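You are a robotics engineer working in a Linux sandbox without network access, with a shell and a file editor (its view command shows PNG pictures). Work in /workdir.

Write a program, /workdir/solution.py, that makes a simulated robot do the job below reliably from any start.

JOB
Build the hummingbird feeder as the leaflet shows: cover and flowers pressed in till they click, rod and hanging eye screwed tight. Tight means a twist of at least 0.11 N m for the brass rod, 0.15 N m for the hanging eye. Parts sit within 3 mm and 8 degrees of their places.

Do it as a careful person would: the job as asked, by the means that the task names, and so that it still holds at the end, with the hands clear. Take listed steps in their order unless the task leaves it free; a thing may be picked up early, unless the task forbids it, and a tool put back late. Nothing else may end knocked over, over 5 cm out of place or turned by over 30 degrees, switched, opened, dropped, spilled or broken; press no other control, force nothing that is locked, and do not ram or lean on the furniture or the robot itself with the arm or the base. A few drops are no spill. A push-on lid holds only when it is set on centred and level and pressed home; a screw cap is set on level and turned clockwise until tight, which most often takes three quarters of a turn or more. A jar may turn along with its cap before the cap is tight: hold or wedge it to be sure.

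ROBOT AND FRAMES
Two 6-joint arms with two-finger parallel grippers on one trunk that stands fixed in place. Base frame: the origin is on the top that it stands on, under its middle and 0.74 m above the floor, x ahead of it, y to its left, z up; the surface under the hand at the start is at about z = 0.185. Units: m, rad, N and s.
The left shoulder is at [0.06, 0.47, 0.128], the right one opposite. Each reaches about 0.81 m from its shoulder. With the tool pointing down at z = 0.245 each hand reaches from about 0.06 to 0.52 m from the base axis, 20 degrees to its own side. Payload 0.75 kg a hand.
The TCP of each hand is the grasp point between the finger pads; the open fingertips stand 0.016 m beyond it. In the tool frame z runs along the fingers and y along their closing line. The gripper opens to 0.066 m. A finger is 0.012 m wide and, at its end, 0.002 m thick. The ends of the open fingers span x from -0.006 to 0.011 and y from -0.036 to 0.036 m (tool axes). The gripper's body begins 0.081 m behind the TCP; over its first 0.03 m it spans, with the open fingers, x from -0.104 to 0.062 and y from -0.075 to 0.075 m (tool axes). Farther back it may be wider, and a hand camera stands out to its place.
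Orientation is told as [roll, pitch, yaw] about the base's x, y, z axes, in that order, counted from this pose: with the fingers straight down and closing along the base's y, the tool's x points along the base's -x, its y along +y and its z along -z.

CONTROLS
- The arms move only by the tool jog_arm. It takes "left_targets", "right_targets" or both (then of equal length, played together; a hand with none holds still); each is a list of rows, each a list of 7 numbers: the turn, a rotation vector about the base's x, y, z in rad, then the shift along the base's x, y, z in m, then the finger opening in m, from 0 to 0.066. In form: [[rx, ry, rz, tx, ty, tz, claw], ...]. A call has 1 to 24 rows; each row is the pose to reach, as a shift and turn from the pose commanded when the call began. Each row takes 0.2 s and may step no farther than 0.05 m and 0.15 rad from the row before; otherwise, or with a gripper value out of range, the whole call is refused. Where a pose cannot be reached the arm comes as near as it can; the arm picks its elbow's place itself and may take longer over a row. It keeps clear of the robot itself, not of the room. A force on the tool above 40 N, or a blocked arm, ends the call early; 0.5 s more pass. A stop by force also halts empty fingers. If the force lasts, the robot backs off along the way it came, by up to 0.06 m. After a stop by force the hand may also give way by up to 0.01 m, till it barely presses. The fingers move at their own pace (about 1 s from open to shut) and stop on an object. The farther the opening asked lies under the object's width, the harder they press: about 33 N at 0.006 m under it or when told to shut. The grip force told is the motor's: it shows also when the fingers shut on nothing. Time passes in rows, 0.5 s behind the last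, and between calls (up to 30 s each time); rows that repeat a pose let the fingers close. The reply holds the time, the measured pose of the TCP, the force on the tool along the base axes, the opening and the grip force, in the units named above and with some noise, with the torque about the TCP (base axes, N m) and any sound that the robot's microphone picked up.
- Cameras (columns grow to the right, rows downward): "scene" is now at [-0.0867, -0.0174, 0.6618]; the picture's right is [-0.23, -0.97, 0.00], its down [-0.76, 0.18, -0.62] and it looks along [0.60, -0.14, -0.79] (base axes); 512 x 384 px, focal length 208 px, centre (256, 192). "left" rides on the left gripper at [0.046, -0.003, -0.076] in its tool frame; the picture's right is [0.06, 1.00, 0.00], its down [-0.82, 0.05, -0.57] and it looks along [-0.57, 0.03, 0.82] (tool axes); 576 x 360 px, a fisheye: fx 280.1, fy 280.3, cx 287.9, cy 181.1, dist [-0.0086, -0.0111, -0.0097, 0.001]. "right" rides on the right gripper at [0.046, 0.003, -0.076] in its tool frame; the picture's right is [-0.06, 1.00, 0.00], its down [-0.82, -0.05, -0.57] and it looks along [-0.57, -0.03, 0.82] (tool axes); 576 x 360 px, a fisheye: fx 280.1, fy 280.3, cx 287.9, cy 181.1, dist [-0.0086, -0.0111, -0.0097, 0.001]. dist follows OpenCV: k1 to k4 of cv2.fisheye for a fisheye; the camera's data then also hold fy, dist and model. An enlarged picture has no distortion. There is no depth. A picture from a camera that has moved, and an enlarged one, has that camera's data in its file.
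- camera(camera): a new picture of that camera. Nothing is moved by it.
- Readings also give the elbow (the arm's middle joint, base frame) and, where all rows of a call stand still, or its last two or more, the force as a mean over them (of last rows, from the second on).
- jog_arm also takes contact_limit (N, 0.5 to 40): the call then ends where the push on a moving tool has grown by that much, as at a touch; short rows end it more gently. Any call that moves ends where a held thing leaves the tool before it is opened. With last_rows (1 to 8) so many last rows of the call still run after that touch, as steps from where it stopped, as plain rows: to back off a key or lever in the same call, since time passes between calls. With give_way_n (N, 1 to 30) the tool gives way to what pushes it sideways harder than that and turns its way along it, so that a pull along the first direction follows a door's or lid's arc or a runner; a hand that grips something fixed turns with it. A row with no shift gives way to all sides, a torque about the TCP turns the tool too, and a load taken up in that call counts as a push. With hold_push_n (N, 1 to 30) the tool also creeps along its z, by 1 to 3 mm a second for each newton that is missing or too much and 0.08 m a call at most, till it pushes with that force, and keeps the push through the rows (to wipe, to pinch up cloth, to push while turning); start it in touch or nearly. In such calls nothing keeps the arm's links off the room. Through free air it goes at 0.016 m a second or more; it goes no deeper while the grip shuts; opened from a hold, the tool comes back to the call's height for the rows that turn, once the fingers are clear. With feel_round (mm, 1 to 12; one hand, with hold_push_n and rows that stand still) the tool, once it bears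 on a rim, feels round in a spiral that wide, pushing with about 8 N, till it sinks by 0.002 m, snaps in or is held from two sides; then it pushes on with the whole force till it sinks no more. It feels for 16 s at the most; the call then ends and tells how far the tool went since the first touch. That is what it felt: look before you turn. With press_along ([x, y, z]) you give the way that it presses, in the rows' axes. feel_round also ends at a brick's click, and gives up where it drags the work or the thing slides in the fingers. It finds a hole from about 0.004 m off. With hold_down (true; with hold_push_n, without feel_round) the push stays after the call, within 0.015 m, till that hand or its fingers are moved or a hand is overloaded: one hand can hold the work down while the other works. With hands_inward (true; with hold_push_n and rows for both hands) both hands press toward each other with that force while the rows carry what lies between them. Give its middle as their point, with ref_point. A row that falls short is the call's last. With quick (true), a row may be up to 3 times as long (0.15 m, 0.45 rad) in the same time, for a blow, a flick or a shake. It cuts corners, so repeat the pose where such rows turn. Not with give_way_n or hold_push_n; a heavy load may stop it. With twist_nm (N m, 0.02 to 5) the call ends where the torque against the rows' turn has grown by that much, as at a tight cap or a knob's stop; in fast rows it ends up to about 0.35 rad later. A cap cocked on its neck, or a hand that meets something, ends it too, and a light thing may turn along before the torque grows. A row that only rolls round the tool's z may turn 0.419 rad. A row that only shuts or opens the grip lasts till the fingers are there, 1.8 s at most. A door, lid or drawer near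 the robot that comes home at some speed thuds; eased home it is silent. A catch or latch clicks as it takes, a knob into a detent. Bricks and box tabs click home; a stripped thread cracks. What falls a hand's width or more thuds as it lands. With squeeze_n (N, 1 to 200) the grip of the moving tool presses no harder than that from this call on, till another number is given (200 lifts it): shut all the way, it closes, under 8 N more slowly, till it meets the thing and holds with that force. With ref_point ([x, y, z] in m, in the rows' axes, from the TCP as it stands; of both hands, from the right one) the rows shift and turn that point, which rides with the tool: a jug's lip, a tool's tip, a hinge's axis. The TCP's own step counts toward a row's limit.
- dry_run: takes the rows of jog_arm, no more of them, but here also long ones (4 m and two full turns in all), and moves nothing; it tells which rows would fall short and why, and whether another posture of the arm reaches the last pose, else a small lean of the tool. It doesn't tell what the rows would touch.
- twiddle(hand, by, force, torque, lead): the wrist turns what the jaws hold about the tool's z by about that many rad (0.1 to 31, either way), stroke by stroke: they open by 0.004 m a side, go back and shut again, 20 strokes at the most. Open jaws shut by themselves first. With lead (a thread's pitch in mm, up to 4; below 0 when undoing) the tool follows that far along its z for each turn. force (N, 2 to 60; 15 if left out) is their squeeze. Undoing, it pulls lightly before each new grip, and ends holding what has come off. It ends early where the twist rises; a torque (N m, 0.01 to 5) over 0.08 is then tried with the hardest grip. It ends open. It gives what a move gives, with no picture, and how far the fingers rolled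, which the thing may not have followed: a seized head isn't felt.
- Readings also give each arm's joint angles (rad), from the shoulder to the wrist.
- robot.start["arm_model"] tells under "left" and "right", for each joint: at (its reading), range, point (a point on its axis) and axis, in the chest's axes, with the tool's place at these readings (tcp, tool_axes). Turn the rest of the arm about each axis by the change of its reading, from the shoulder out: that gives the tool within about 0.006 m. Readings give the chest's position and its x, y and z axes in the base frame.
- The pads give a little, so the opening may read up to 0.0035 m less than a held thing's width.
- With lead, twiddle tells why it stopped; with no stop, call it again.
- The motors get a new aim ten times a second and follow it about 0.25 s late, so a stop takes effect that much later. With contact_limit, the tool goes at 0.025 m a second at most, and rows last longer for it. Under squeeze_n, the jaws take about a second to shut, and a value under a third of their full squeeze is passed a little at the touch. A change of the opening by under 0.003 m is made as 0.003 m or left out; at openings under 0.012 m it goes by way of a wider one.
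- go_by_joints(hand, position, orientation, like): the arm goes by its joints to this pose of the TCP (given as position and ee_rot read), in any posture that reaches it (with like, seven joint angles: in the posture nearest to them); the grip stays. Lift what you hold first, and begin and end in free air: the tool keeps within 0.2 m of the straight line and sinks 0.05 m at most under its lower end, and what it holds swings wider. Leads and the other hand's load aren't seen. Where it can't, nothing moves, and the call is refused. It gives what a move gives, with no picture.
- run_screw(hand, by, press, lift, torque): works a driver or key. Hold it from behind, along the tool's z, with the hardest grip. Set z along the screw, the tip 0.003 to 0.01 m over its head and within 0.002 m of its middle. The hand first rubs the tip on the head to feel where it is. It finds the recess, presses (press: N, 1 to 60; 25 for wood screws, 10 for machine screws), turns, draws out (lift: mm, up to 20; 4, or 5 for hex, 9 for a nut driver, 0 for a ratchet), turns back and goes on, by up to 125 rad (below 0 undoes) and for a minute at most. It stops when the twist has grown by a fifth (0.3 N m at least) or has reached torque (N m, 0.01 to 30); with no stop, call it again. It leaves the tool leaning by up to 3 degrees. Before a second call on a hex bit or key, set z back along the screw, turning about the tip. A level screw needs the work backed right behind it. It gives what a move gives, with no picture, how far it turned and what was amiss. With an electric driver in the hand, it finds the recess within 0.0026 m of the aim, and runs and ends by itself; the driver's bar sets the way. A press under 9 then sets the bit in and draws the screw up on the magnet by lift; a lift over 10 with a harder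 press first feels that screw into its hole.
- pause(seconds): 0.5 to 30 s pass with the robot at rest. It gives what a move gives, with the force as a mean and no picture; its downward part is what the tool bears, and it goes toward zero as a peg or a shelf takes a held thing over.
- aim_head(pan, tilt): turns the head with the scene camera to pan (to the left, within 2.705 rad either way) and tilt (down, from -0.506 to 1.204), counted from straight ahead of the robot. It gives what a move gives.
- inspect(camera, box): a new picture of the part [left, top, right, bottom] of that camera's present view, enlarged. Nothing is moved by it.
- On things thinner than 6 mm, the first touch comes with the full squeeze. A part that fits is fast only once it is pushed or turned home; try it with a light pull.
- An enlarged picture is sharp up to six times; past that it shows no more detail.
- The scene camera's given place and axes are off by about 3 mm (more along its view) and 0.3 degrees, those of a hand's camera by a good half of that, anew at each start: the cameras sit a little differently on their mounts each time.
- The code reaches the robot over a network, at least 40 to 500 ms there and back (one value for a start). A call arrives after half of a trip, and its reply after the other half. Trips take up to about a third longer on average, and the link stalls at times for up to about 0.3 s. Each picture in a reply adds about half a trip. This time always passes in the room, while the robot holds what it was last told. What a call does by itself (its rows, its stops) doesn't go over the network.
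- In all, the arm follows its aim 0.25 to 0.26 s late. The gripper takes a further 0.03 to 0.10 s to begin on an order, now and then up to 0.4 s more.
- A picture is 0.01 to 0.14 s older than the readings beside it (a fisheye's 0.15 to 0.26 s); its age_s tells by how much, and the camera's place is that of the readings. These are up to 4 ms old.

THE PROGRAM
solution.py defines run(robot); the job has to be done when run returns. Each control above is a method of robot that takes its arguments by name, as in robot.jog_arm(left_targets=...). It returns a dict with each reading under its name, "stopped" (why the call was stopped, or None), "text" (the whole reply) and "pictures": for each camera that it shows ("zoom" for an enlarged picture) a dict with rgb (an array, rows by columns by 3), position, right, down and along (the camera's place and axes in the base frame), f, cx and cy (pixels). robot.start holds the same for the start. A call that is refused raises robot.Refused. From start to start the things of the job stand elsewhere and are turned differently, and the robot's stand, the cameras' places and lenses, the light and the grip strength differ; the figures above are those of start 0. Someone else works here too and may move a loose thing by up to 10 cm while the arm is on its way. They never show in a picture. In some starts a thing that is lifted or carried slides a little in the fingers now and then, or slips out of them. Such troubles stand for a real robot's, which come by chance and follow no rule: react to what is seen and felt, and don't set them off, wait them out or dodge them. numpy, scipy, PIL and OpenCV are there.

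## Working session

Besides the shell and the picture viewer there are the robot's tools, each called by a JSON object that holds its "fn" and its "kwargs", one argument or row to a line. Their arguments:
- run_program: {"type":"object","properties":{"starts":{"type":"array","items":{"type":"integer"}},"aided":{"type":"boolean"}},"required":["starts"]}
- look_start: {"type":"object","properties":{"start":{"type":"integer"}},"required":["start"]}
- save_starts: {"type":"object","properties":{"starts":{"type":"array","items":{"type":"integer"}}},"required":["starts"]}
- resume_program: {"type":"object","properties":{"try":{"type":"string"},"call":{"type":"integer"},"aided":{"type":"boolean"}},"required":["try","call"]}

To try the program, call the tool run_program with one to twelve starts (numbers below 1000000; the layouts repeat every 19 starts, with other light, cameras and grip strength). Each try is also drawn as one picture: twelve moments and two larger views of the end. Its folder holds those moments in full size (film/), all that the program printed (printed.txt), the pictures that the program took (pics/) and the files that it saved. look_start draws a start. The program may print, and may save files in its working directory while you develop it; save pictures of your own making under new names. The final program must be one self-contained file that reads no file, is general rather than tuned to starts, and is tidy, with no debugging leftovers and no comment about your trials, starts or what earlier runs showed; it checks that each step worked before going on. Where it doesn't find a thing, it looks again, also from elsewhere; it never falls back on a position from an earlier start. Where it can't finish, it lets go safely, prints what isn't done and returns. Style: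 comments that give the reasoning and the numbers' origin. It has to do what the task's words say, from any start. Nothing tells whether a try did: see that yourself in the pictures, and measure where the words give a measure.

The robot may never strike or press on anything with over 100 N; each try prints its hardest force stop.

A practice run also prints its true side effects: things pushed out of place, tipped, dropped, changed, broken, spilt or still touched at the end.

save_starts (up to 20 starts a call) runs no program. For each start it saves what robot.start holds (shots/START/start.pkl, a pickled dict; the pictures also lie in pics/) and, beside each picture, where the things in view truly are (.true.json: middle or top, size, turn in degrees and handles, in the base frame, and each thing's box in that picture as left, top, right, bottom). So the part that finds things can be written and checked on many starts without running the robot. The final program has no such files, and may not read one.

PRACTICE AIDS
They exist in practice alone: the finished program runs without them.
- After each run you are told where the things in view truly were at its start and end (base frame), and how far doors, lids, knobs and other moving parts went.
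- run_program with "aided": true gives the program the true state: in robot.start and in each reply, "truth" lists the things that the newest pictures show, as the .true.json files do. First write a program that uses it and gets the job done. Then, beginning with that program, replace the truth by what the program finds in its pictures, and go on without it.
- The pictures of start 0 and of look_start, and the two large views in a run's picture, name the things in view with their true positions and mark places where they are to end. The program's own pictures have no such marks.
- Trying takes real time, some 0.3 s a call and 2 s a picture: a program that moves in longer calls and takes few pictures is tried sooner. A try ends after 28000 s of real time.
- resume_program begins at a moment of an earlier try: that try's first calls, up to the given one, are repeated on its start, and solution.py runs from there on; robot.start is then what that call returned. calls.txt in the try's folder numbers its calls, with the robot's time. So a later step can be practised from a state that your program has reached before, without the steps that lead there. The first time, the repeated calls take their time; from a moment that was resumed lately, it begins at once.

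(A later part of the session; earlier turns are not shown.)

```bash
cd /workdir && cat src/d_bench.py
```

```text
# ----------------------------------------------------------------------------------------------
# The bench: what lies where, how to look at it, and how to move and grip among it.
# ----------------------------------------------------------------------------------------------

# For each part: the width that the fingers shut on, and how high above its foot their ends are.
# The rod's 12 mm keep its top 6 mm short of the gripper's body.
HOLDS = {BASIN: (16, 39), RING: (6, 16), COVER: (34, 16.5), FLOWER: (27, 13), ROD: (22, 12), MOAT: (48, 9), EYE: (22, 7)}
# How far a small part leans when it has fallen over, from the rims that it then rests on.
FALLEN = {FLOWER: (53, 90, 180), ROD: (91.5,), EYE: (90,), MOAT: (90, 180)}
# Parts match by 0.7 to 0.95, and the best of a whole table's other things by about 0.6. A fit that
# is some mm off gets to 0.55, but to only 0.35 for the cover with its flowers, whose creases are faint.
GOOD, SURE, LIKELY, LIKELY_GROUP = 0.75, 0.65, 0.57, 0.45
# How a held part may have swung, in degrees about the tool's axes: most parts about the line
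# between the pads, the ring about its wire, or round the fingers as they shut on its curve.
SWINGS = [(0, y, 0) for y in (0, 8, -8, 16, -16, 26, -26, 38, -38)]
RING_SWINGS = [(x, 0, z) for x in (0, 5, -5, 10, -10, 16, -16) for z in (0, 6, -6)]
SLIDES = 0, 4, 8, 13, -4  # And how far it may have slid down, or been pushed up.
TRAY = 5.0  # The trays' floors lie this far above the table.


class Part:
    """A part stands by itself, or rides on a base and is then placed in that one's frame."""

    def __init__(self, shape, place):
        self.shape, self.base, self.local, self.fast = shape, None, place, False

    @property
    def pose(self):
        return self.base.pose @ self.local if self.base else self.local

    @pose.setter
    def pose(self, place):
        self.local = inverse(self.base.pose) @ place if self.base else place

    @property
    def place(self):
        return self.pose[:3, 3]

    @property
    def middle(self):
        return carry(self.pose, self.shape.middle)

    def ride(self, base, seat, fast=False):
        """Puts the part on its seat in the base's frame, with the spin that it has."""
        self.local = pose(seat, upright(inverse(base.pose) @ self.pose)[:3, :3])
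        self.base, self.fast = base, fast


def backed(tool, by):
    return shifted(tool, -by * tool[:3, 2])


def heading_of(a):
    return np.arctan2(a[1, 0], a[0, 0])


def at_rest(shape, place):
    """A part that stands is level, whatever the camera's small errors make of it. A wide one shows
    its lean well enough to tell that it rests on a tray's rim."""
    return upright(place) if lean_of(place) < (2 if shape.radius > 50 else 12) * DEG else place


def lowest(shape, place):
    return carry(place, shape.points)[:, 2].min()


def holds(shape):
    """Ways to hold a part: a cost, and the tool's pose in the part's frame."""
    for tilt, degrees in itertools.product(np.arange(0, 181 if shape in FALLEN else 61, 7.5) * DEG, range(0, 360, 15)):
        # The pads touch 4 mm from their ends, which is 12 mm beyond the TCP. A tilted finger
        # has a corner lower than that, so it grips higher.
        height, a = HOLDS[shape][1] + 4 + 4 * np.sin(tilt) * np.clip(2 * np.cos(tilt), -1, 1), degrees * DEG
        if shape is RING and degrees % 90 == 45 and tilt < 0.3:
            for side in (1, -1):
                pads = pose((96.1 * np.cos(a), 96.1 * np.sin(a), height), tool_axes(a + side * np.pi / 2, tilt))
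                yield tilt, backed(pads, 12)
        # The eye's ring must lie along the fingers, unless these come from the side and pass under it.
        elif shape is not RING and not (shape is EYE and degrees % 180 and tilt < 0.9):
            # Between its petals a flower has two of them on each finger, and can't rock.
            yield tilt + 0.5 * (shape is FLOWER and degrees % 60 != 0), backed(pose((0, 0, height), tool_axes(a, tilt)), 12)


def laid(shape, heading, lean, spot):
    """A part on a floor with its middle over the spot, leaning so many degrees toward the heading.
    The eye's ring then lies level."""
    axes = Rotation.from_euler("ZYZ", [heading, lean * DEG, np.pi / 2 * (shape is EYE)]).as_matrix()
    return pose(spot - axes @ shape.middle * (1, 1, 0) - UP * lowest(shape, pose(axes=axes)), axes)


def resting(shape, floor, fallen):
    """How a part may lie over the origin. A wide one doesn't fall over, but may land on something."""
    standing = pose((0, 0, floor))
    if shape not in FALLEN:
        return variations(shape, standing, (0, 12, 24, 36), ticks(0.3, 0.11, 2)) if fallen else [standing]
    guesses = [standing] + [laid(shape, heading, lean, UP * floor) for lean in FALLEN[shape] if fallen
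                            for heading in ticks(np.pi, 8 / shape.size * np.sin(lean * DEG / 2 + 1e-9) ** 2, 20)[:1 if lean == 180 else None]]
    return [varied for guess in guesses for varied in spins(shape, guess, 7)] if shape is EYE else guesses


class Bench:
    def __init__(self, robot):
        self.robot = robot
        self.arms = Arm(robot, "left"), Arm(robot, "right")
        self.head = robot.start["pictures"]["scene"]
        self.parts = [Part(shape, pose((0, 0, -1e3))) for shape in (BASIN, RING, COVER, *[FLOWER] * 3, ROD, MOAT, EYE)]
        self.missing = list(self.parts)
        self.middle, self.near_edge, self.attempt = None, -1e3, 0
        # The head's pole stands on the origin, on a foot of 55 mm radius.
        top = camera_pose(self.head)[:3, 3]
        self.pole = np.vstack([circle(55, 40)[::4, :3]] + [circle(30, 0)[::5, :3] + top * z / top[2] for z in range(50, 400, 25)])

    def part(self, shape):
        return next(part for part in self.parts if part.shape is shape)

    def other(self, arm):
        return self.arms[arm is self.arms[0]]

    @property
    def known(self):
        return [part for part in self.parts if part not in self.missing and part.base not in self.missing]

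    # ---- Looking ----

    def zoom(self, arm, point, radius):
        """An enlarged picture round a point, by an arm's camera or, with None, by the head's."""
        data = self.robot.start["pictures"][arm.side] if arm else self.head
        local = carry(inverse(arm.tool @ arm.mount if arm else camera_pose(data)), point)
        # Under 60 mm of radius, a millimetre would be more pixels than a fit can bridge.
        angle, wide = np.arccos(local[2] / norm(local)), np.arctan(max(radius, 60) / norm(local))
        # A fisheye's pixels go with the angle off its axis, a plain camera's with the tangent.
        off, half = (angle, wide) if arm else (np.tan(min(angle, 1.3)), wide / np.cos(min(angle, 1.0)) ** 1.5)
        size = np.array(np.shape(data["rgb"])[1::-1])
        side = int(np.clip(2 * data["f"] * half, 96, size.min()))
        corner = np.clip([data["cx"], data["cy"]] + data["f"] * off * unit(local[:2]) - side / 2, 0, size - side)
        box = [int(v) + extra for extra in (0, side) for v in corner]
        data = self.robot.inspect(camera=arm.side if arm else "scene", box=box)["pictures"]["zoom"]
        picture = Picture(data, arm, [])
        if arm:
            arm.joints = picture.joints
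            picture.screens = [(block, arm.mount) for block in gripper_blocks(arm.width, 1.5)[:2]]
        else:
            picture.screens = [(block, inverse(hand.tool) @ picture.pose)
                               for hand in self.arms for block in gripper_blocks(hand.width, 5)]
        return picture

    def whole(self, part):
        """The shape of a part with all that is fast to it."""
        members = [(other.shape, other.local) for other in self.parts if other.base is part and other.fast]
        return Group([(part.shape, np.eye(4))] + members) if members else part.shape

    def others(self, part):
        return [(other.shape, other.pose) for other in self.known if other is not part
                and not (other.base is part and other.fast) and norm(other.place - part.place) < 200]

    def sight_of(self, part, picture, reach, doubt, any_spin=False, guesses=None):
        """The sight of a part near where it is thought to be."""
        return locate(self.whole(part), picture, guesses or [part.pose], reach, doubt, self.others(part), any_spin)

    def expect(self, part, sight):
        if sight.match < (LIKELY if sight.shape is part.shape else LIKELY_GROUP):
            raise Trouble(f"the {part.shape.name} isn't where it should be", part)
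        return sight

    def measure(self, part, *where, **how):
        return self.expect(part, self.sight_of(part, *where, **how))

    def look(self, arm, part, reach, any_spin=False):
        """Measures a part that is at rest, with a hand's camera."""
        picture = self.zoom(arm, part.middle, 1.1 * part.shape.size + reach)
        sight = self.sight_of(part, picture, reach, picture.doubt(part.pose, reach), any_spin)
        if sight.match < SURE:
            # It may have landed on something, or lie aslant.
            sight = max(sight, self.sight_of(part, picture, 25, (25, 20, 0.2), True), key=lambda s: s.match)
        self.expect(part, sight)
        if part.shape.radius > 50 and sight.match > GOOD:
            arm.calibrate(sight)
        part.pose = at_rest(part.shape, sight.pose)
        return sight

    def aim_head(self, point):
        way = point - camera_pose(self.head)[:3, 3]
        self.robot.aim_head(pan=0.0, tilt=float(min(np.arctan2(-way[2], way[0]), 1.2)))
        self.head = self.robot.camera(camera="scene")["pictures"]["scene"]

    def find_middle(self):
        """The red parts show even in the wide picture, and tell how far ahead the work lies."""
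        self.aim_head(np.array([350.0, 0, 0]))
        camera = camera_pose(self.head)
        rows, columns = np.nonzero(colour_mask(np.asarray(self.head["rgb"]), "red"))
        rays = np.c_[columns - self.head["cx"], rows - self.head["cy"], np.full(len(rows), self.head["f"])] @ camera[:3, :3].T
        rays = rays[rays[:, 2] < -1]
        spots = camera[:3, 3] + rays * ((15 - camera[2, 3]) / rays[:, 2:])
        spots = spots[(abs(spots[:, 0] - 300) < 450) & (abs(spots[:, 1]) < 550)]
        if not len(spots):
            raise Trouble("no red part is in view")
        self.middle = np.array([np.median(spots[:, 0]) + 70, 0, 0])
        self.aim_head(self.middle)

    def find_leaflet(self):
        """It stands just behind the parts. Where it is out of the head's view, it is out of the elbows' way."""
        self.near_edge = min([self.middle[0] - 60] + [part.place[0] for part in self.known]) - 120
        guesses = [spun(pose((self.near_edge - 115, 0, 0)), angle) for angle in ticks(0.13, 0.03, 3)]
        sight = locate(LEAFLET, Picture(self.head, None, []), guesses, 160, (100, 0.1, 0.001))
        if sight.match > LIKELY_GROUP:
            for arm in self.arms:
                arm.board = carry(sight.pose, BOARD[:, :3])

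    def search(self, views, fallen=False):
        """Seeks the missing parts in these pictures, each given with the square that it covers."""
        for part in sorted(self.missing, key=lambda part: -part.shape.size):
            alike = [other for other in self.missing if other.shape is part.shape]
            if alike[:1] != [part]:
                continue
            shape, others, sights = self.whole(part), [(other.shape, other.pose) for other in self.known], []
            floor = part.place[2] if any(other.base is part for other in self.parts) else TRAY
            for picture, middle, reach in views:
                squares = [(middle, reach, floor)]
                if fallen and part.shape in FALLEN:
                    squares += [(place[:3, 3], 80, place[2, 3] + 12) for other, place in others if other is COVER]
                for middle, reach, height in squares:
                    sights += scan(shape, picture, middle, reach, resting(part.shape, height, fallen), others, len(alike) + 2)
            for sight in sorted(sights, key=lambda s: -s.match * s.shown ** 0.2):
                middle = carry(sight.pose, shape.middle)
                if (alike and sight.match > SURE and sight.shown > 0.5
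                        and all(norm(other.middle - middle) > 22 for other in self.known
                                if max(other.shape.radius, shape.radius) < 50)):
                    alike[-1].pose = at_rest(part.shape, sight.pose)
                    self.missing.remove(alike.pop())

    def search_by_head(self):
        if self.missing:
            spots = [self.middle + (0, y, 0) for y in (-270, 0, 270)]
            views = [(self.zoom(None, spot, 210), spot, 250) for spot in spots]
            self.search(views)

    def search_by_hands(self):
        """Small parts, and fallen ones, show better from near by. The fingers leave a strip of about
        200 mm in view, so the hands sweep the table in strips, from where the part was lost on."""
        strips = [self.middle + (0, y, 0) for y in (220, 380, 540, 70, -70, -220, -380, -540)]
        while self.missing and strips:
            lost = self.missing[0].place
            strip = strips.pop(int(np.argmin([abs(strip[1] - lost[1]) for strip in strips])) if lost[2] > -500 else 0)
            arm = min(self.arms, key=lambda arm: (bool(arm.held), arm.distance_to(strip)))
            self.park(self.other(arm))
            try:
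                self.face(arm, strip + (20, 0, 0), 320)
            except Trouble:
                continue
            views = [(self.zoom(arm, spot, 135), spot, 80) for spot in (strip + (90, 0, 0), strip - (90, 0, 0))]
            self.search(views)
            self.search(views, fallen=True)
        if self.missing:
            raise Trouble("can't find the " + ", ".join(part.shape.name for part in self.missing))

    # ---- Moving ----

    def clearance(self, arm, tools, width, gripped=None, floor=TRAY):
        """The least gap, over these poses, between all things and the gripper with its load. With
        a gripped part, the gripper alone counts, and that part doesn't."""
        part = gripped or arm.held
        load = [other for other in self.parts if part and part in (other, other.base)]
        blocks = gripper_blocks(width)
        if not gripped:
            blocks += [Block(carry(arm.grip @ inverse(part.pose) @ other.pose, other.shape.hull)) for other in load]
        corners = np.vstack([block.corners for block in blocks])
        points = np.vstack([self.pole] + [carry(other.pose, other.shape.points) for other in self.known
                                          if other is not gripped and (gripped or other not in load)])
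        # A part that is missing may stand anywhere.
        floor += max((other.shape.height for other in self.missing), default=0)
        head, least = camera_pose(self.head)[:3, 3], 1e3
        for tool in tools:
            local = carry(inverse(tool), points)
            x, _, z = carry(tool, corners).T
            # The leaflet stands under the head's line of sight to the near edge of the parts.
            leaflet = x - self.near_edge - (head[0] - self.near_edge) * z / head[2]
            least = min(least, z.min() - floor, leaflet[z < 290].min(initial=1e3), *(block.gap(local) for block in blocks))
        return least

    def travel(self, arm, goal, speed=170.0):
        """Goes up, across and down, no higher than it takes to pass 15 mm clear of everything."""
        start = arm.tool
        for height in min(start[2, 3], goal[2, 3]) + np.arange(0, 330, 15):
            ends = [arm.within_reach(shifted(end, UP * max(0, height - end[2, 3]))) for end in (start, goal)]
            across = np.linspace(*(arm.backward(end) for end in ends), 16)
            if self.clearance(arm, map(arm.forward, across), arm.width) > 15:
                break
        else:
            raise Trouble(f"the {arm.side} arm has no free way")
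        arm.follow(arm.line(start, ends[0], speed) + arm.swing(*ends, speed) + arm.line(ends[1], goal, speed))
        arm.jump(goal)

    def park(self, arm):
        """Out of the head's view and of the other arm's way."""
        place = arm.shoulder * (1, 0.96, 0) + (270, 0, 260)
        if norm(arm.tool[:3, 3] - place) > 40:
            self.travel(arm, pose(place, tool_axes(arm.heading_to(place), 0.2)), 220)

    def face(self, arm, point, distance):
        """Takes a hand's camera to where it has a point in the open space before the fingers.
        Each new attempt at a step looks from another side."""
        sides = np.roll((0, 0.5, -0.5, 1.0, -1.0), -self.attempt)
        for further, aside, tilt in itertools.product((0, 40, 80, 140), sides, (0, 0.2, 0.4, 0.6, 0.8, 1.0)):
            axes = tool_axes(arm.heading_to(point) + aside, tilt)
            # 30 degrees off the tool's z, the point is about in the middle of the picture.
            tool = pose(point - axes @ (arm.mount[:3, 3] + (distance + further) * np.array([-0.5, 0, 0.866])), axes)
            if arm.reaches(tool) and self.clearance(arm, [tool], OPEN) > 22:
                arm.opening = OPEN
                return self.travel(arm, tool)
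        raise Trouble(f"the {arm.side} hand can't get near enough to look")

    def view(self, arm, part):
        if part in self.missing:
            raise Trouble(f"the {part.shape.name} hasn't been found")
        self.park(self.other(arm))
        self.face(arm, part.middle, max(140, 2.7 * part.shape.size))
        return self.look(arm, part, 25, any_spin=True)

    # ---- Gripping ----

    def crowding(self, arm, part, place, hold):
        """A cost for fingers that come near other things, shut on the part or opened from it."""
        tools, width = [place @ hold, shifted(place @ hold, UP * 20)], HOLDS[part.shape][0]
        gap = min(self.clearance(arm, tools, min(opening, OPEN), part, min(TRAY, lowest(part.shape, place)))
                  for opening in (width, width + 16))
        # A plan keeps 1 mm more, as the part is never gripped just as planned.
        return 0.1 * max(0, 6 - gap) if gap > (0.5 if arm.held else 1.5) else np.inf

    def placing(self, arm, part, seat, hold, rise):
        """The best spin of a seat for this hold, and its cost. It must be reached from above too."""
        options, best, spare = [], (np.inf, None), 0.7 if arm.held else 1.0
        for angle in np.arange(0, 360, 10) * DEG:
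            tool = spun(seat, angle) @ hold
            if tool[2, 2] < 0 and arm.reaches(tool, spare) and arm.reaches(shifted(tool, UP * rise), spare / 2):
                # With one of the cover's ports toward the arm, the boss hides neither of the others.
                ports = 1 + np.cos(3 * (heading_of(spun(seat, angle)) - arm.heading_to(seat[:3, 3])))
                options.append((arm.strain(tool) + 0.5 * ports * (part.shape is COVER), angle))
        for cost, angle in sorted(options):
            if cost < best[0]:
                best = min(best, (cost + self.crowding(arm, part, spun(seat, angle), hold), angle), key=lambda b: b[0])
        return best

    def plan_hold(self, arm, part, seat, rise):
        """The easiest hold with which the part can be both taken and put on its seat, or None.
        The fingers come down from above, so they had best close on a level line."""
        options = [(cost + arm.strain(tool) + 2 * abs(tool[2, 1]), hold) for cost, hold in holds(part.shape)
                   if (tool := part.pose @ hold)[2, 2] < -0.4 and abs(tool[2, 1]) < 0.4 and arm.reaches(tool)]
        best = np.inf, None
        for cost, hold in sorted(options, key=lambda option: option[0]):
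            if cost < best[0]:
                cost += self.crowding(arm, part, part.pose, hold)
            if cost < best[0]:
                best = min(best, (cost + self.placing(arm, part, seat, hold, rise)[0], hold), key=lambda b: b[0])
        return best[1]

    def grasp(self, arm, part, hold):
        width = HOLDS[part.shape][0]
        self.travel(arm, shifted(part.pose @ hold, UP * 30))
        self.look(arm, part, 8)
        arm.opening = min(width + 16, OPEN)
        arm.move(shifted(part.pose @ hold, UP * 24), 30)
        arm.move(shifted(part.pose @ hold, UP), 40)
        arm.settle(part.pose @ hold)
        arm.grip, arm.source = inverse(arm.tool) @ part.pose, part.pose
        arm.shut()
        if abs(arm.width - width) > 4.5 or arm.width < 2.5:
            raise Trouble(f"the fingers didn't shut on the {part.shape.name}", part)
        arm.held = part
        arm.move(arm.within_reach(shifted(arm.tool, UP * 30)), 50)
        self.check_grip(arm)

    def check_grip(self, arm, picture=None):
        """Measures how the part sits in the fingers now. It may have swung about the pads, or slid."""
        part = arm.held
        picture = picture or self.zoom(arm, carry(arm.tool @ arm.grip, part.shape.middle), 1.2 * part.shape.size + 12)
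        part.pose = picture.tool @ arm.grip
        # Where few edges show, a free fit wanders. Only a clearly better one proves a move.
        best = fit(self.whole(part), picture, part.pose, (0.003, 0.003, 1e-4), self.others(part))
        moved = [shifted(picture.tool @ turned(arm.grip, np.array(swing) * DEG, 12 * UP), -UP * slide)
                 for swing in (RING_SWINGS if part.shape is RING else SWINGS) for slide in SLIDES]
        for guesses, reach, doubt in ((moved[:1], 4, (4, 4, 0.04)), (moved, 8, (4, 3, 0.03))):
            sight = self.sight_of(part, picture, reach, doubt, guesses=guesses)
            best = sight if sight.match > best.match + 0.05 else best
            if best.match > GOOD:
                break
        part.pose = self.expect(part, best).pose
        arm.grip = arm.mount @ best.local

    def release(self, arm):
        arm.held.pose, arm.held = at_rest(arm.held.shape, arm.tool @ arm.grip), None
        arm.relax(arm.width + 16)
```

```bash
cd /workdir && cat src/e_job.py
```

```text
# ----------------------------------------------------------------------------------------------
# The job, in the leaflet's order.
# ----------------------------------------------------------------------------------------------

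# Where the parts' feet end up: ring and cover in the basin's frame, the others in the cover's.
SEATS = {RING: (0, 0, 6.7), COVER: (0, 0, 28), ROD: (0, 0, 30), MOAT: (0, 0, 99.7), EYE: (0, 0, 125.7)}
FLOWER_SEATS = [(x, y, 4.5) for x, y in PORTS]
# How far above its seat a part first meets what it goes onto or into.
MEETS = {RING: 30, COVER: 25, FLOWER: 9.5, ROD: 7, MOAT: 26, EYE: 7.8}
HOVER = 19
# After a miss the aim is varied (tool's x, y): first along the camera's view, where it sees worst.
ASIDE = [(0, 0), (1.2, 0), (-1.2, 0), (0, 1.2), (0, -1.2)]
PITCH = 1.0
ATTEMPTS = 5
# How far above its seat a nut rests on the start of its thread.
THREADS = {ROD: 6.2, EYE: 3.9}
# What counts as tight and 0.05 N m more. The grip slips at about 0.3 N m.
TWISTS = {ROD: 0.16, EYE: 0.20}


class Job(Bench):
    def __init__(self, robot):
        super().__init__(robot)
        self.basin, self.ring, self.cover = self.parts[:3]
        self.rooms = {}
        self.done = 0

    def steps(self):
        rod, eye = self.part(ROD), self.part(EYE)
        return [("find the parts", self.find_parts), ("calibrate the arms", self.calibrate),
                ("draw the basin near", self.draw_basin_near), ("put on the perch ring", self.put_ring),
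                ("press on the cover", self.press_cover),
                # The far ports lie 24 mm farther, and from 630 mm on the hand has to lie low.
                ("bring the feeder near the flowers", lambda: self.move_feeder(COVER, 600)),
                *(("press in a flower", lambda seat=seat: self.press_flower(seat)) for seat in FLOWER_SEATS),
                # Screwing takes an upright hand, which reaches less far.
                ("bring the feeder near the rod", lambda: self.move_feeder(RING, 0)),
                ("set the rod on", lambda: self.start_thread(rod)), ("screw the rod tight", lambda: self.screw(rod)),
                ("put on the moat cup", self.put_moat),
                ("set the eye on", lambda: self.start_thread(eye)), ("screw the eye tight", lambda: self.screw(eye))]

    def work(self):
        for name, step in self.steps()[self.done:]:
            trouble = None
            for self.attempt in range(ATTEMPTS):
                try:
                    if trouble:
                        self.recover(getattr(trouble, "lost", None))
                    step()
                    break
                except (Trouble, self.robot.Refused) as error:
                    print(f"Trying to {name}: {error}.")
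                    trouble = error
            else:
                return
            self.done += 1

    # ---- Getting ready ----

    def find_parts(self):
        for arm in self.arms:
            # Straight up first: a hand may begin low over a side table.
            arm.jump(shifted(arm.tool, UP * max(10, 290 - arm.tool[2, 3])))
            self.park(arm)
        self.find_middle()
        self.search_by_head()
        self.find_leaflet()

    def calibrate(self):
        for part in (self.ring, self.cover):
            arm = self.arm_for(part)
            if min(self.view(arm, part).match, self.look(arm, part, 5).match) < GOOD and self.attempt < 2:
                raise Trouble(f"the {part.shape.name} doesn't show clearly")
        self.search_by_hands()
        # Both arms work on the basin. Between ring and cover the table is free and in good reach.
        # The trays leave 40 mm to spare there; half of that goes to the arm with more to do.
        x, y, _ = (self.ring.place + self.cover.place) / 2
        y = np.clip(y + 20 * np.sign(self.cover.place[1] - y), self.basin.place[1] - 25, self.basin.place[1] + 25)
        self.rooms[BASIN] = np.array([x - 25, y, 0])

    def draw_basin_near(self):
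        arm, spot = self.arm_for(self.basin), self.rooms[BASIN]
        farthest, best = (max(arm.distance_to(place) for arm in self.arms) for place in (self.basin.place, spot))
        if arm.held is self.basin or lean_of(self.basin.pose) > 2 * DEG or farthest > max(best + 25, 550):
            self.set_aside(arm, self.basin, pose(spot))

    def move_feeder(self, toward, reach):
        """Takes the feeder to where the ring or the cover lay, if it stands beyond this reach of
        the arm there. From the other tray it is handed over by way of the middle."""
        arm = min(self.arms, key=lambda arm: arm.distance_to(self.rooms[toward]))
        if arm.distance_to(self.cover.place) > arm.distance_to(self.rooms[BASIN]) + 60:
            self.set_aside(self.other(arm), self.cover, pose(self.rooms[BASIN] + SEATS[COVER]))
        if (arm.held is self.cover or lean_of(self.cover.pose) > 2 * DEG
                or arm.distance_to(self.cover.place) > max(reach, arm.distance_to(self.rooms[toward]) + 40)):
            self.set_aside(arm, self.cover, pose(self.rooms[toward] + SEATS[COVER]))
        return arm

    # ---- Carrying ----

    def arm_for(self, part):
        return min(self.arms, key=lambda arm: (arm.held is not part, arm.distance_to(part.place)))

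    def take(self, arm, part, seat, rise):
        """Picks a part up so that it can be put on the seat."""
        for _ in range(4):
            if arm.held is part:
                return
            self.view(arm, part)
            self.rooms.setdefault(part.shape, part.place)
            hold = self.plan_hold(arm, part, seat, rise)
            if hold is None:
                self.turn_up(arm, part)
            else:
                self.grasp(arm, part, hold)
        raise Trouble(f"the {part.shape.name} won't lie so that it can be taken")

    def turn_up(self, arm, part):
        """A part that has fallen too far over to go to its seat in one hold is first laid down less
        far over, or with its top toward the arm, on a free spot."""
        shape, now = part.shape, lean_of(part.pose) / DEG
        spots = [np.r_[part.middle[:2], lowest(shape, part.pose)]] + [self.rooms[wide] for wide in (RING, COVER, BASIN)]
        for lean, aside, spot in itertools.product(FALLEN.get(shape, ()), (0, 0.5, -0.5, 1), spots):
            place = laid(shape, arm.heading_to(spot) + np.pi * (1 + aside), lean, spot)
            if (lean < now + (-20 if aside else 20) and lean < 180
                    and all(norm((other.middle - spot)[:2]) > other.shape.radius + shape.size
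                            for other in self.known if other is not part)
                    and (hold := self.plan_hold(arm, part, place, 30)) is not None):
                self.grasp(arm, part, hold)
                return self.set_aside(arm, part, place)
        raise Trouble(f"the {arm.side} hand has no way to hold the {shape.name}")

    def set_aside(self, arm, part, place):
        self.take(arm, part, place, 30)
        self.put_down(arm, spun(place, self.placing(arm, part, place, inverse(arm.grip), 30)[1] or 0))
        self.look(arm, part, 8, any_spin=True)

    def put_down(self, arm, place):
        self.travel(arm, shifted(place, UP * 25) @ inverse(arm.grip), 120)
        self.check_grip(arm)
        self.let_down(arm, place)

    def let_down(self, arm, place):
        # Heights are some mm off from one posture to another; 4 mm too deep is only about 5 N.
        arm.move(shifted(place, -UP * 4) @ inverse(arm.grip), 30, touching=True)
        self.release(arm)
        self.back_off(arm)

    def back_off(self, arm, by=40):
        arm.move(arm.within_reach(shifted(arm.tool, UP * by)), 60)

    def bring(self, arm, target, seat, aside, blind=None):
        """Lines the held part up over its seat, and sinks it 5 mm past where it meets the work.
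        That last stretch is an arc about the shoulder, so it starts from the same arc."""
        part, meets = arm.held, UP * MEETS[arm.held.shape]
        spin = self.placing(arm, part, target.pose @ pose(seat), inverse(arm.grip), meets[2] + HOVER)[1]
        if spin is None:
            raise Trouble(f"the {arm.side} hand can't reach the {part.shape.name}'s seat")

        def hover():
            joints = arm.backward(spun(target.pose @ pose(seat + meets), spin) @ inverse(arm.grip))
            joints[1] += HOVER / arm.rates(joints)[2, 1]
            return arm.forward(joints)

        for _ in range(3):
            if norm(difference(arm.tool, hover())[0][:2]) > 15 or not arm.in_step:
                self.travel(arm, hover())
            else:
                arm.move(hover(), 40)
            middle = (carry(arm.tool @ arm.grip, part.shape.middle) + carry(target.pose, seat)) / 2
            picture = self.zoom(arm, middle, 1.1 * part.shape.size)
            self.check_grip(arm, picture)
            if blind:
                blind()
            else:
                target.pose = upright(self.measure(target, picture, 20, (15, 4, 0.02)).pose)
            # What is left must be little enough for the wrist to make up without much lean.
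            shift, vector = difference(arm.tool, hover())
            if norm(shift[:2]) < 4.5 and shift[2] < 7 and norm(vector[:2]) < 2 * DEG:
                break
        arm.aim(arm.grip[:3, 3] - (*aside, 0), carry(target.pose, seat + meets), 0.35)
        arm.dip(5 - self.lacking(arm, target, seat + meets)[2])

    def lacking(self, arm, target, seat):
        """The way from the held part's foot to a seat."""
        return carry(target.pose, seat) - (arm.tool @ arm.grip)[:3, 3]

    def lower(self, arm, target, seat):
        """Lowers the held part till it is nearly seated, or held up. A step of 9 mm can't press
        with more than about 9 N."""
        while (way := self.lacking(arm, target, seat))[2] < -2.5:
            step, before = min(-way[2], 9), arm.tool[2, 3]
            arc = arm.rates(arm.joints)[:3, 1]
            if way[2] > -24 and norm(way - arc * way[2] / arc[2]) < 2:
                arm.dip(step)
            else:
                arm.move(shifted(arm.tool, (*way[:2], -step)), 20, touching=True)
            if before - arm.tool[2, 3] < 0.3 * step and way[2] < -5:
                arm.wiggle()
            if before - arm.tool[2, 3] < 0.3 * step:
                break

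    def insert(self, arm, target, seat, blind=None):
        """Gets the held part down on its seat. Where it is held up, it is lined up afresh."""
        for aside in ASIDE:
            self.bring(arm, target, seat, aside, blind)
            self.lower(arm, target, seat)
            # A part that is held up may have slid or swung in the fingers instead of stopping them.
            self.check_grip(arm)
            lacking = self.lacking(arm, target, seat)[2]
            if lacking > -5:
                return
            arm.relax()
            self.back_off(arm, MEETS[arm.held.shape] + HOVER + lacking)
        raise Trouble(f"the {arm.held.shape.name} doesn't go down")

    def check_seat(self, arm, part, target, seat):
        """Measures a part and what it sits on in one picture."""
        picture = self.zoom(arm, part.middle, 1.1 * part.shape.size)
        part.pose = self.measure(part, picture, 6, (4, 4, 0.03)).pose
        base = self.measure(target, picture, 6, (4, 4, 0.01)).pose
        local = inverse(base) @ part.pose
        if norm(local[:3, 3] - seat) > 3 or lean_of(local) > 5 * DEG:
            raise Trouble(f"the {part.shape.name} isn't on its seat")
        target.pose = upright(base)

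    # ---- Assembling ----

    def put_loosely(self, arm, part, target):
        seat = SEATS[part.shape]
        if not arm.held and norm(part.place - carry(target.pose, seat)) < 15:
            self.view(arm, part)
        if arm.held or norm(part.place - carry(target.pose, seat)) > 5:
            self.take(arm, part, target.pose @ pose(seat), MEETS[part.shape] + HOVER)
            self.insert(arm, target, seat)
            self.release(arm)
            self.back_off(arm, 30)
        self.check_seat(arm, part, target, seat)
        part.ride(target, seat, part.shape is MOAT)

    def put_ring(self):
        self.put_loosely(self.arm_for(self.ring), self.ring, self.basin)

    def put_moat(self):
        self.put_loosely(self.arm_for(self.cover), self.part(MOAT), self.cover)

    def click_in(self, arm, target, seat, blind=None):
        part, arm.clicked = arm.held, False
        self.insert(arm, target, seat, blind)
        arm.press(32)
        arm.relax()
        if not arm.clicked:
            raise Trouble(f"the {part.shape.name} didn't click")
        self.release(arm)
        self.back_off(arm, 30)

    def press_cover(self):
        """The cover hides the basin from the hand that holds it. So that hand measures the basin
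        first, and the head sees that the ring round it has stayed since."""
        arm, seat = self.arm_for(self.cover), SEATS[COVER]
        if arm.held or norm((self.cover.place - self.basin.place)[:2]) < 180:
            self.set_aside(arm, self.cover, pose(self.rooms[COVER]))
        self.view(arm, self.basin)
        self.look(arm, self.basin, 5)

        def ring_by_head():
            # Held to its height, so that both fits are off by the same.
            return self.measure(self.ring, self.zoom(None, self.ring.middle, 130), 20, (15, 0.02, 0.0002)).pose[:2, 3]

        def check_basin():
            if norm(ring_by_head() - before) > 2:
                raise Trouble("the basin has been moved", self.basin)

        before = ring_by_head()
        self.take(arm, self.cover, self.basin.pose @ pose(seat), 45)
        self.click_in(arm, self.basin, seat, check_basin)
        self.rooms[BASIN] = self.basin.place
        for part in (self.ring, self.basin):
            part.ride(self.cover, (0, 0, SEATS.get(part.shape, (0, 0, 0))[2] - seat[2]))

    def press_flower(self, seat):
        loose = [part for part in self.parts if part.shape is FLOWER and not part.base]
        flower = min(loose, key=lambda part: (self.arm_for(part).held is not part, round(lean_of(part.pose), 1), part.place[1]))
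        arm = self.arm_for(flower)
        self.take(arm, flower, self.cover.pose @ pose(seat), 28)
        self.click_in(arm, self.cover, seat)
        flower.ride(self.cover, seat, fast=True)

    def caught(self, arm):
        """A light pull. If the thread has caught the held nut, the feeder comes along."""
        before, height = self.cover.pose, arm.tool[2, 3]
        arm.dip(-11, touching=False)
        risen = arm.tool[2, 3] - height
        self.cover.pose = shifted(before, UP * risen / 2)
        picture = self.zoom(arm, (arm.tool @ arm.grip)[:3, 3] - UP * 20, 60)
        sight = self.sight_of(self.cover, picture, 8, (4, 6, 0.02))
        self.cover.pose = before
        if self.expect(self.cover, sight).pose[2, 3] - before[2, 3] < risen / 2:
            return False
        arm.dip(risen + 1)
        return True

    def start_thread(self, part):
        arm, seat = self.arm_for(self.cover), SEATS[part.shape]
        self.take(arm, part, self.cover.pose @ pose(seat), 28)
        for aside in ASIDE:
            self.bring(arm, self.cover, seat, aside)
            arm.dip(max(1, 4 - self.lacking(arm, self.cover, seat + UP * THREADS[part.shape])[2]))
            arm.twist(arm.grip[:3, 3], 0.5, 5)
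            if self.caught(arm):
                self.release(arm)
                return part.ride(self.cover, seat + UP * THREADS[part.shape])
        raise Trouble(f"the thread doesn't catch the {part.shape.name}")

    def turn_nut(self, arm, part, end, force):
        """One stroke. Tells whether the nut is tight: the twist rose, and at once rose again."""
        before, stops = arm.joints[5], 0
        while stops < 2 and arm.joints[5] < end + 0.4 * stops - 0.15 < HIGHEST[5]:
            arm.bear(force)
            start = arm.joints[5]
            arm.roll(end + 0.4 * stops, 0.1, PITCH, twist_nm=TWISTS[part.shape])
            stops = (stops if arm.joints[5] - start < 0.6 else 0) + 1 if arm.reply["stopped"] else 0
        by = arm.joints[5] - before
        part.local = shifted(spun(part.local, -by), -UP * PITCH * by / (2 * np.pi))
        part.local[2, 3] = max(part.local[2, 3], SEATS[part.shape][2])
        return stops == 2

    def screw(self, part):
        """Turns a nut with the wrist, stroke by stroke, bearing down so that the feeder stays put."""
        if not part.base:
            self.start_thread(part)
        arm, seat = self.arm_for(self.cover), SEATS[part.shape]
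        width, height = HOLDS[part.shape][0], HOLDS[part.shape][1] + 16
        # The eye's ring must pass between the fingers, so it is gripped anew each half turn.
        end, stroke = (1.6, np.pi) if part.shape is EYE else (2.55, 5.3)
        axis, force = part.place, 15
        for count in range(20):
            angle = end - stroke
            if part.shape is EYE:
                angle = (arm.heading_to(axis) - heading_of(part.pose) + 2.8) % np.pi - 2.8
            axes, arm.opening = tool_axes(arm.heading_to(axis) - angle, 0), 46
            if count:
                arm.roll(angle)
            else:
                tool = pose(part.place + UP * (height + 5), axes)
                if norm(arm.tool[:3, 3] - tool[:3, 3]) > 25:
                    self.travel(arm, tool)
                arm.follow(arm.swing(arm.tool, tool, 40))
            # The feeder may have turned along, but the nut stands as the fingers left it.
            spin, before = part.pose[:3, :3], self.cover.pose
            self.cover.pose = upright(self.measure(self.cover, self.zoom(arm, part.place, 60), 12, (8, 3, 0.01), True).pose)
            part.pose = pose(part.place, spin)
            if norm(difference(before, self.cover.pose)[1]) > 10 * DEG:
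                force = min(force + 4, 27)
            # The fingers draw the feeder back to one axis; following it would let it wander off.
            if norm((part.place - axis)[:2]) > 3.5:
                axis = part.place
            arm.settle(pose((*axis[:2], part.place[2] + height), axes))
            arm.shut()
            if abs(arm.width - width) > 4.5:
                loose = part.local[2, 3] > seat[2] + THREADS[part.shape] - 0.4
                raise Trouble(f"the fingers didn't shut on the {part.shape.name}", part if loose else self.cover)
            tight = self.turn_nut(arm, part, end, force)
            # The hand has slid down a little: onto the rod's top, or into the moat cup.
            arm.relax(32)
            arm.move(shifted(arm.tool, UP * max(3, part.place[2] + height + 4 - arm.tool[2, 3])), 30)
            if not arm.in_step:
                arm.jump(shifted(arm.tool, UP * 2))
            if tight and part.local[2, 3] > seat[2] + 1.5:
                raise Trouble(f"the {part.shape.name} binds before it is down")
            if tight:
                return part.ride(self.cover, seat, fast=part.shape is ROD)
        raise Trouble(f"the {part.shape.name} doesn't get tight")

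    # ---- Troubles ----

    def get_clear(self, arm, keep):
        """Takes a hand away from the work. What it holds waits over where it came from, if it may
        be kept and still sits well in the fingers; else it is put back there."""
        arm.relax()
        part = arm.held
        if part and arm.width < 2.5:
            arm.held = None
            self.lose(part)
        if not arm.held:
            arm.relax(max(arm.width + 16, 46))
        if arm.tool[2, 3] < 240:
            self.back_off(arm)
        if arm.held:
            self.travel(arm, shifted(arm.source, UP * 30) @ inverse(arm.grip), 120)
            try:
                self.check_grip(arm)
            except Trouble:
                keep = False
            if keep:
                return
            self.let_down(arm, arm.source)
            self.lose(part)
        self.park(arm)

    def lose(self, part):
        while part.base and (part.fast or part.shape is BASIN):
            part = part.base
        part.local, part.base = part.pose, None
        if part not in self.missing and all(arm.held is not part for arm in self.arms):
            self.missing.append(part)

    def recover(self, lost):
        for arm in self.arms:
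            self.get_clear(arm, keep=self.attempt < 3 and not self.missing)
        if lost:
            self.lose(lost)
        if self.middle is not None:
            self.search_by_head()
            self.search_by_hands()

    def finish(self):
        for arm in self.arms:
            try:
                self.get_clear(arm, keep=False)
            except (Trouble, self.robot.Refused) as error:
                print(f"The {arm.side} hand can't get clear: {error}.")
        left = [name for name, _ in self.steps()[self.done:]]
        print("Not done: " + "; ".join(left) + "." if left else "The feeder is built.")


def run(robot):
    job = Job(robot)
    job.work()
    job.finish()
```

```bash
cd /workdir && cat src/debug.py src/full.py build.py ed.py ev.py; cat h4.py bench.py rp.py
```

```text
import pickle, os, sys, time, base64
np.set_printoptions(linewidth=200, suppress=True, precision=1)
NAMES = {'nectar basin': BASIN, 'perch ring': RING, 'ant moat cup': MOAT, 'feeder cover': COVER, 'flower port': FLOWER, 'brass rod': ROD, 'hanging eye': EYE}
HALF = {'nectar basin': 32.5, 'perch ring': 15, 'ant moat cup': 13, 'feeder cover': 15, 'flower port': 11.5, 'brass rod': 51.5, 'hanging eye': 24}
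SHAPES = {s.name: s for s in NAMES.values()}
Shape.__reduce__ = lambda self: (shape_named, (self.name,))
def shape_named(name): return SHAPES[name]


class Spy:
    def __init__(self, robot):
        self.r, self.start, self.Refused, self.n, self.truth, self.log = robot, robot.start, robot.Refused, 0, [], []
    def __getattr__(self, name):
        def call(**k):
            self.n += 1
            r = getattr(self.r, name)(**k)
            if 'truth' in r: self.truth = r['truth']
            self.log.append((self.n, name, k, {a: b for a, b in r.items() if a not in ('pictures',)}))
            extra = [l for l in r['text'].split('\n') if not l.startswith(('t:', 'left_', 'right_', 'chest', 'head pan', 'left joints', 'right joints', 'taken'))]
            extra = [l for l in extra if not l.startswith('stop')]
            if (extra and not r['pictures']) or r['stopped']: print(f'   [{self.n}] {name}', (r['stopped'] or '')[:80], extra or '')
            return r
        return call
    def tell(self, *names):
        for t in self.truth:
            if t['name'] in NAMES and (not names or NAMES[t['name']] in names):
                print('   true', t['name'], (np.array(t['centre']) * 1000 - [0, 0, HALF[t['name']]]), 'yaw', t.get('yaw'), 'tilt', t.get('tilt'))


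SPY = None
def draw(sight, others=(), tag=''):
    pic = sight.picture; im = pic.rgb[..., ::-1].copy()
    p, u, n = pic.outline(sight.shape, sight.local, screens_in(pic, others)); ok = pic.holds(u); u, n = u[ok], n[ok]
    if len(u):
        for a, b in zip(u, pic.edge_offsets(u, n, 2)): cv2.circle(im, tuple((a * 16).astype(int)), 18, (0, 255, 0) if abs(b) < 1 else (255, 0, 0), -1, cv2.LINE_AA, 4)
    im = np.ascontiguousarray(im[::-1, ::-1] if pic.arm else im)
    cv2.putText(im, f'{SPY.n} {sight.match:.2f} {sight.shown:.2f}', (5, 25), 0, 0.8, (255, 255, 255), 2)
    cv2.imwrite(f'fit_{SPY.n:03d}_{sight.shape.name.split()[-1]}{tag}.jpg', im)

_locate = locate
def locate(shape, picture, guess, reach, doubt, *a, **k):
    s = _locate(shape, picture, guess, reach, doubt, *a, **k)
    if SPY and sys._getframe(1).f_code.co_name != 'scan':
        draw(s, a[0] if a else ()); sh, v = difference(guess, s.pose)
        print(f' [{SPY.n}] {sys._getframe(1).f_code.co_name} {shape.name} by {picture.arm.side if picture.arm else "head"} m{s.match:.2f} s{s.shown:.2f} at', s.pose[:3, 3], 'moved', sh, np.degrees(v))
        SPY.log.append((SPY.n, 'sight', shape.name, dict(jpg=cv2.imencode('.png', picture.rgb)[1], focal=picture.focal, centre=picture.centre, given=picture.given, camera=picture.pose, guess=guess, pose=s.pose, reach=reach, doubt=doubt, side=picture.arm and picture.arm.side, screens=[(b.faces, m) for b, m in picture.screens], others=[(o.name, p) for o, p in (a[0] if a else ())], match=s.match)))
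    return s


def flat(o, seen):
    """State without classes, for a later resume."""
    if isinstance(o, Shape): return ('shape', o.name)
    if isinstance(o, Spy): return ('robot',)
    if isinstance(o, (Part, Arm, Bench)):
        if id(o) in seen: return ('ref', id(o))
        seen.add(id(o))
        return ('obj', id(o), type(o).__name__, {k: flat(v, seen) for k, v in vars(o).items()})
    if isinstance(o, (list, tuple)): return ('list', [flat(v, seen) for v in o])
    if isinstance(o, dict) and any(isinstance(k, (Part, Shape)) for k in o): return ('dict', [(flat(k, seen), flat(v, seen)) for k, v in o.items()])
    return ('raw', o)
def unflat(f, made):
    if f[0] == 'shape': return SHAPES[f[1]]
    if f[0] == 'robot': return SPY
    if f[0] == 'ref': return made[f[1]]
    if f[0] == 'obj':
        o = made[f[1]] = object.__new__(globals()[f[2]])
        if f[2] == 'Part': o.base = None
        for k, v in f[3].items(): setattr(o, k, unflat(v, made))
        if f[2] == 'Arm' and hasattr(o, 'sag'): o.command, o.bias = o.command + o.sag, np.zeros(6); del o.sag
        return o
    if f[0] == 'list': return [unflat(v, made) for v in f[1]]
    if f[0] == 'dict': return {unflat(k, made): unflat(v, made) for k, v in f[1]}
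    return f[1]
def small(start):
    return {'pictures': {k: {a: (np.zeros(np.shape(b), np.uint8) if a == 'rgb' else b) for a, b in v.items()} for k, v in start['pictures'].items()}}
def checkpoint(job, tag):
    import zlib
    head = job.head; job.head = small({'pictures': {'s': head}})['pictures']['s']
    open(f'state_{tag}.bin', 'wb').write(zlib.compress(pickle.dumps((SPY.n, small(SPY.start), flat(job, set())))))
    job.head = head
    print(f'== {tag} at call {SPY.n}')
def restore(robot):
    import zlib
    global SPY
    SPY = Spy(robot)
    if not STATE: return None
    SPY.n, SPY.start, f = pickle.loads(zlib.decompress(base64.b64decode(STATE)))
    return unflat(f, {})
def run(robot):
    try:
        test(restore(robot))
    except SystemError as e:
        print(e)
    finally:
        pickle.dump(SPY.log, open('log.pkl', 'wb'))
def tr(shape):
    for t in SPY.truth:
        if NAMES.get(t['name']) is shape: return ' '.join('%.0f' % v for v in np.array(t['centre']) * 1000 - [0, 0, HALF[t['name']]]) + ' y%s t%s' % (t.get('yaw'), t.get('tilt'))
def state(a, tag='', *shapes):
    print('  ', SPY.n, tag, a.tool[:3, 3], np.degrees(a.tool[:2, 2]), 'F', a.force.round(), 'Tz', round(a.torque[2], 2), 'roll %.3f' % a.joints[5], 'w', round(a.width, 1), *('| %s' % tr(s) for s in shapes))

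_steps = Job.steps
def steps(self):
    def wrap(i, name, step):
        def go():
            print('##', i, name, 'call', SPY.n, 't', max(a.reply['t'] for a in self.arms))
            step()
            self.done += 1; checkpoint(self, str(i)); self.done -= 1
        return name, go
    return [wrap(i, *s) for i, s in enumerate(_steps(self))]
Job.steps = steps
def traced(cls, name):
    f = getattr(cls, name)
    def g(self, *a, **k):
        r = f(self, *a, **k)
        arm = self if cls is Arm else next(x for x in a if isinstance(x, Arm))
        sh = [arm.held.shape] if arm.held and arm.held.shape is not FLOWER else [ROD, EYE] if name == 'roll' else []
        if name != 'roll' or k: state(arm, name + ('' if r is None else '=%s' % r) + ' ' + arm.side[0] + ' tilt%.0f' % np.degrees(np.arccos(-arm.tool[2, 2])), *sh, *([] if name == 'grasp' else [COVER if tr(COVER) and name == 'roll' else BASIN]))
        return r
    setattr(cls, name, g)
for c, n in ((Job, 'grasp'), (Job, 'bring'), (Job, 'insert'), (Arm, 'press'), (Arm, 'roll'), (Arm, 'twist'), (Arm, 'aim'), (Job, 'caught')): traced(c, n)
def test(job):
    job = job or Job(SPY)
    job.attempt = 0
    job.work()
    job.finish()

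_recover = Job.recover
def recover(self, lost):
    if STOP_AT_TROUBLE: raise SystemError('stop at trouble')
    print('!! recover', lost and lost.shape.name, 'call', SPY.n)
    _recover(self, lost)
Job.recover = recover
"""build.py [extra src names...] [state=path]"""
import sys,glob,base64
args=[a for a in sys.argv[1:] if '=' not in a and a!='stop'];st=[a[6:] for a in sys.argv[1:] if a.startswith('state=')]
parts=sorted(glob.glob('src/[a-h]_*.py'))+['src/'+a+'.py' for a in args]
t=''.join(open(p).read() for p in parts)
if 'debug' in args: t+='\nSTATE=%r\n'%(base64.b64encode(open(st[0],'rb').read()) if st else None)
if 'debug' in args: t+='STOP_AT_TROUBLE=%r\n'%('stop' in sys.argv)
open('solution.py','w').write(t);exec(compile(t,'solution.py','exec'),{'__name__':'x'});print('built')
def sub(p,*pairs):
    p='src/'+p if not p.startswith('src/') else p
    t=open(p).read()
    for a,b in pairs:
        assert t.count(a)==1,(p,a,t.count(a))
        t=t.replace(a,b)
    open(p,'w').write(t)
def cut(p,start,end,new):
    p='src/'+p;t=open(p).read()
    assert t.count(start)==1,(start,t.count(start))
    i=t.index(start);j=t.index(end,i+1) if end else len(t)
    open(p,'w').write(t[:i]+new+t[j:])
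import sys,glob,re
for d in sorted(sum([glob.glob(f'runs/{a}*') for a in sys.argv[1:]],[]),key=lambda s:(s[:8],int(s.split('start')[1]))):
    L=open(d+'/printed.txt').read().split('\n');step='';cnt={};ev=[];low=[]
    for l in L:
        if l.startswith('## '): step=l.split()[1]
        m=re.match(r'\s+\d+ (bring|caught=False)',l)
        if m: cnt[step,m[1]]=cnt.get((step,m[1]),0)+1
        if l.startswith(('Trying','Not done','Traceback','The ')) or ('stopped' in l and 'torque grew' not in l and not l.startswith('Trying')): ev.append(f'   <{step}> '+l.strip()[:170])
    print(d,' '.join(f'{k[0]}:{k[1]}x{v}' for k,v in cnt.items() if v>1 or k[1]!='bring'));print('\n'.join(ev))
"""offline plans on true layouts"""
from dev import *
import json,sys
def layout(n):
    T={}
    for f in glob.glob(f'shots/{n}/pics/*.true.json'):
        j=json.load(open(f));j=j if isinstance(j,list) else j.get('things',j)
        for t in j:
            if t['name'] in NAMES: T[(t['name'],tuple(t['centre']))]=t
    class R: start=pickle.load(open(f'shots/{n}/start.pkl','rb'))
    job=Job(R)
    for t in T.values():
        p=next(p for p in job.missing if p.shape is NAMES[t['name']]);job.missing.remove(p)
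        p.pose=spun(true_pose(t),{RING:45,COVER:-90}.get(p.shape,0)*DEG)
    job.parts=job.known;job.missing=[]
    job.near_edge=min(p.place[0] for p in job.known)-120
    return job
def plan(job,arm,part,seat,rise):
    t=time.time()
    try: hold=job.plan_hold(arm,part,seat,rise)
    except Trouble: return None,'NONE(%.0fs)'%(time.time()-t)
    c,a=job.placing(arm,part,seat,hold,rise);A,B=part.pose@hold,spun(seat,a)@hold
    return spun(seat,a),'t%2.0f b%.1f/%.1f c%.1f'%(np.degrees(np.arccos(-A[2,2])),arm.backward(A)[2],arm.backward(B)[2],c)
if __name__=='__main__':
  for n in [0,1,2,3,4,5,6,7,8,10,11,12,13,14,15,18]:
    job=layout(n);L,R=job.arms
    spot=(job.ring.place+job.cover.place)/2-(25,-float(sys.argv[1]),0);spot[2]=0
    out=[]
    job.basin.pose=pose(spot);work=job.ring.place.copy()
    p,s=plan(job,R,job.ring,pose(spot+SEATS[RING]),49);out.append('ring '+s);job.ring.pose=p if p is not None else pose(spot+SEATS[RING])
    p,s=plan(job,L,job.cover,pose(spot+SEATS[COVER]),45);out.append('cover '+s);job.cover.pose=p
    F=sorted([p for p in job.parts if p.shape is FLOWER],key=lambda p:p.place[1])
    for f,seat in zip(F,FLOWER_SEATS):
        p,s=plan(job,L,f,job.cover.pose@pose(seat),28);out.append('%d '%L.distance_to(carry(job.cover.pose,seat))+s);f.pose=job.cover.pose@pose(seat)
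    for sh in (ROD,MOAT,EYE):
        p,s=plan(job,R,job.part(sh),pose(work+(0,0,28)+SEATS[sh]),MEETS[sh]+HOVER);out.append(s)
    print(n,' | '.join(out),flush=True)
"""bench.py runs.. : replay logged sights through the new locate"""
from dev import *
import sys,zlib,os
from multiprocessing import Pool
def members(run,n):
    best=None
    for f in glob.glob(f'runs/{run}/state_*.bin'):
        k,_,fl=pickle.loads(zlib.decompress(open(f,'rb').read()))
        if k<=n and (best is None or k>best[0]): best=k,fl
    out=[];seen={}
    def walk(f):
        if f[0]=='obj':
            if f[2]=='Part' and f[3]['fast'][1]: out.append((SHAPES[f[3]['shape'][1]],f[3]['local'][1]))
            for v in f[3].values(): walk(v)
        elif f[0]=='list':
            for v in f[1]: walk(v)
    if best: walk(best[1])
    return out
def cases(pat):
    C={}
    for n,sh,d in sights(pat):
        k=d['run'],n,sh.name
        if k not in C: C[k]=dict(d,n=n,name=sh.name,count=0)
        c=C[k];c['count']+=1
        if d['match']>c['match']: c['match'],c['pose']=d['match'],d['pose']
    return list(C.values())
def one(d):
    sh=SHAPES[d['name']];p=pic_of(d);oth=[(SHAPES[a],b) for a,b in d['others']]
    m=members(d['run'],d['n']) if sh is COVER else []
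    g=Group([(sh,np.eye(4))]+m) if m else sh
    held=tuple(d['doubt'])==(4,4,0.08);t=time.process_time()
    G=[d['guess']]
    if held:
        tool=d['camera']@inverse(MOUNT[d['side']]);grip=inverse(tool)@d['guess']
        si=locate(g,p,[d['guess']],4,(4,4,0.04),oth,False)
        if si.match<0.75:
            G=[shifted(tool@turned(grip,np.array(w)*DEG,12*UP),-UP*z) for w in (RING_SWINGS if sh is RING else SWINGS) for z in (0,4,8,-4)]
            si=max(si,locate(g,p,G,8,(4,3,0.03),oth,False),key=lambda s:s.match)
    else: si=locate(g,p,G,d['reach'],d['doubt'],oth,d['reach'] in (25,12))
    return d['run'],d['n'],d['name'],held,d['side'],d['match'],si.match,si.pose[:3,3]-d['pose'][:3,3],np.degrees(difference(d['pose'],si.pose)[1]),time.process_time()-t
class R0: pass
r=R0();r.start=pickle.load(open('shots/1/start.pkl','rb'));MOUNT={s:Arm(r,s).mount for s in ('left','right')}
if __name__=='__main__':
    cv2.setNumThreads(1)
    C=sum([cases(a) for a in sys.argv[1:]],[])
    with Pool(2) as P: R=P.map(one,C,4)
    pickle.dump(R,open('tmp/bench.pkl','wb'))
    for r in R:
        if abs(r[6]-r[5])>0.07 or norm(r[7])>1.5: print(r[0][4:],r[1],r[2],'held'*r[3],r[4],'%.2f -> %.2f'%r[5:7],r[7].round(1),r[8].round(1),'%.1fs'%r[9])
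    for nm in SHAPES:
        for h in (0,1):
            S=[r for r in R if r[2]==nm and r[3]==h]
            if S: print(nm,h,len(S),'old %.3f new %.3f  t %.1f max %.1f'%(np.mean([r[5] for r in S]),np.mean([r[6] for r in S]),np.mean([r[9] for r in S]),max(r[9] for r in S)))
"""replay helpers: job from a checkpoint, pictures from a run"""
from dev import *
import json,zlib,solution as S
def load(run,i):
    n,start,f=pickle.loads(zlib.decompress(open(f'runs/{run}/state_{i}.bin','rb').read()))
    class R: pass
    S.SPY=R();S.SPY.start=start;job=S.unflat(f,{});S.SPY=None
    return job
def calls(run):
    return {e[0]:e for e in pickle.load(open(f'runs/{run}/log.pkl','rb')) if e[1]!='sight'}
def picture(job,run,f,side):
    d=json.load(open(f[:-4]+'.json'));d['rgb']=cv2.imread(f)[...,::-1].copy()
    arm=job.arms[side=='right'] if side!='scene' else None;p=Picture(d,arm,[])
    if arm: p.screens=[(b,arm.mount) for b in gripper_blocks(66,1.5)[:2]]
    return p
```

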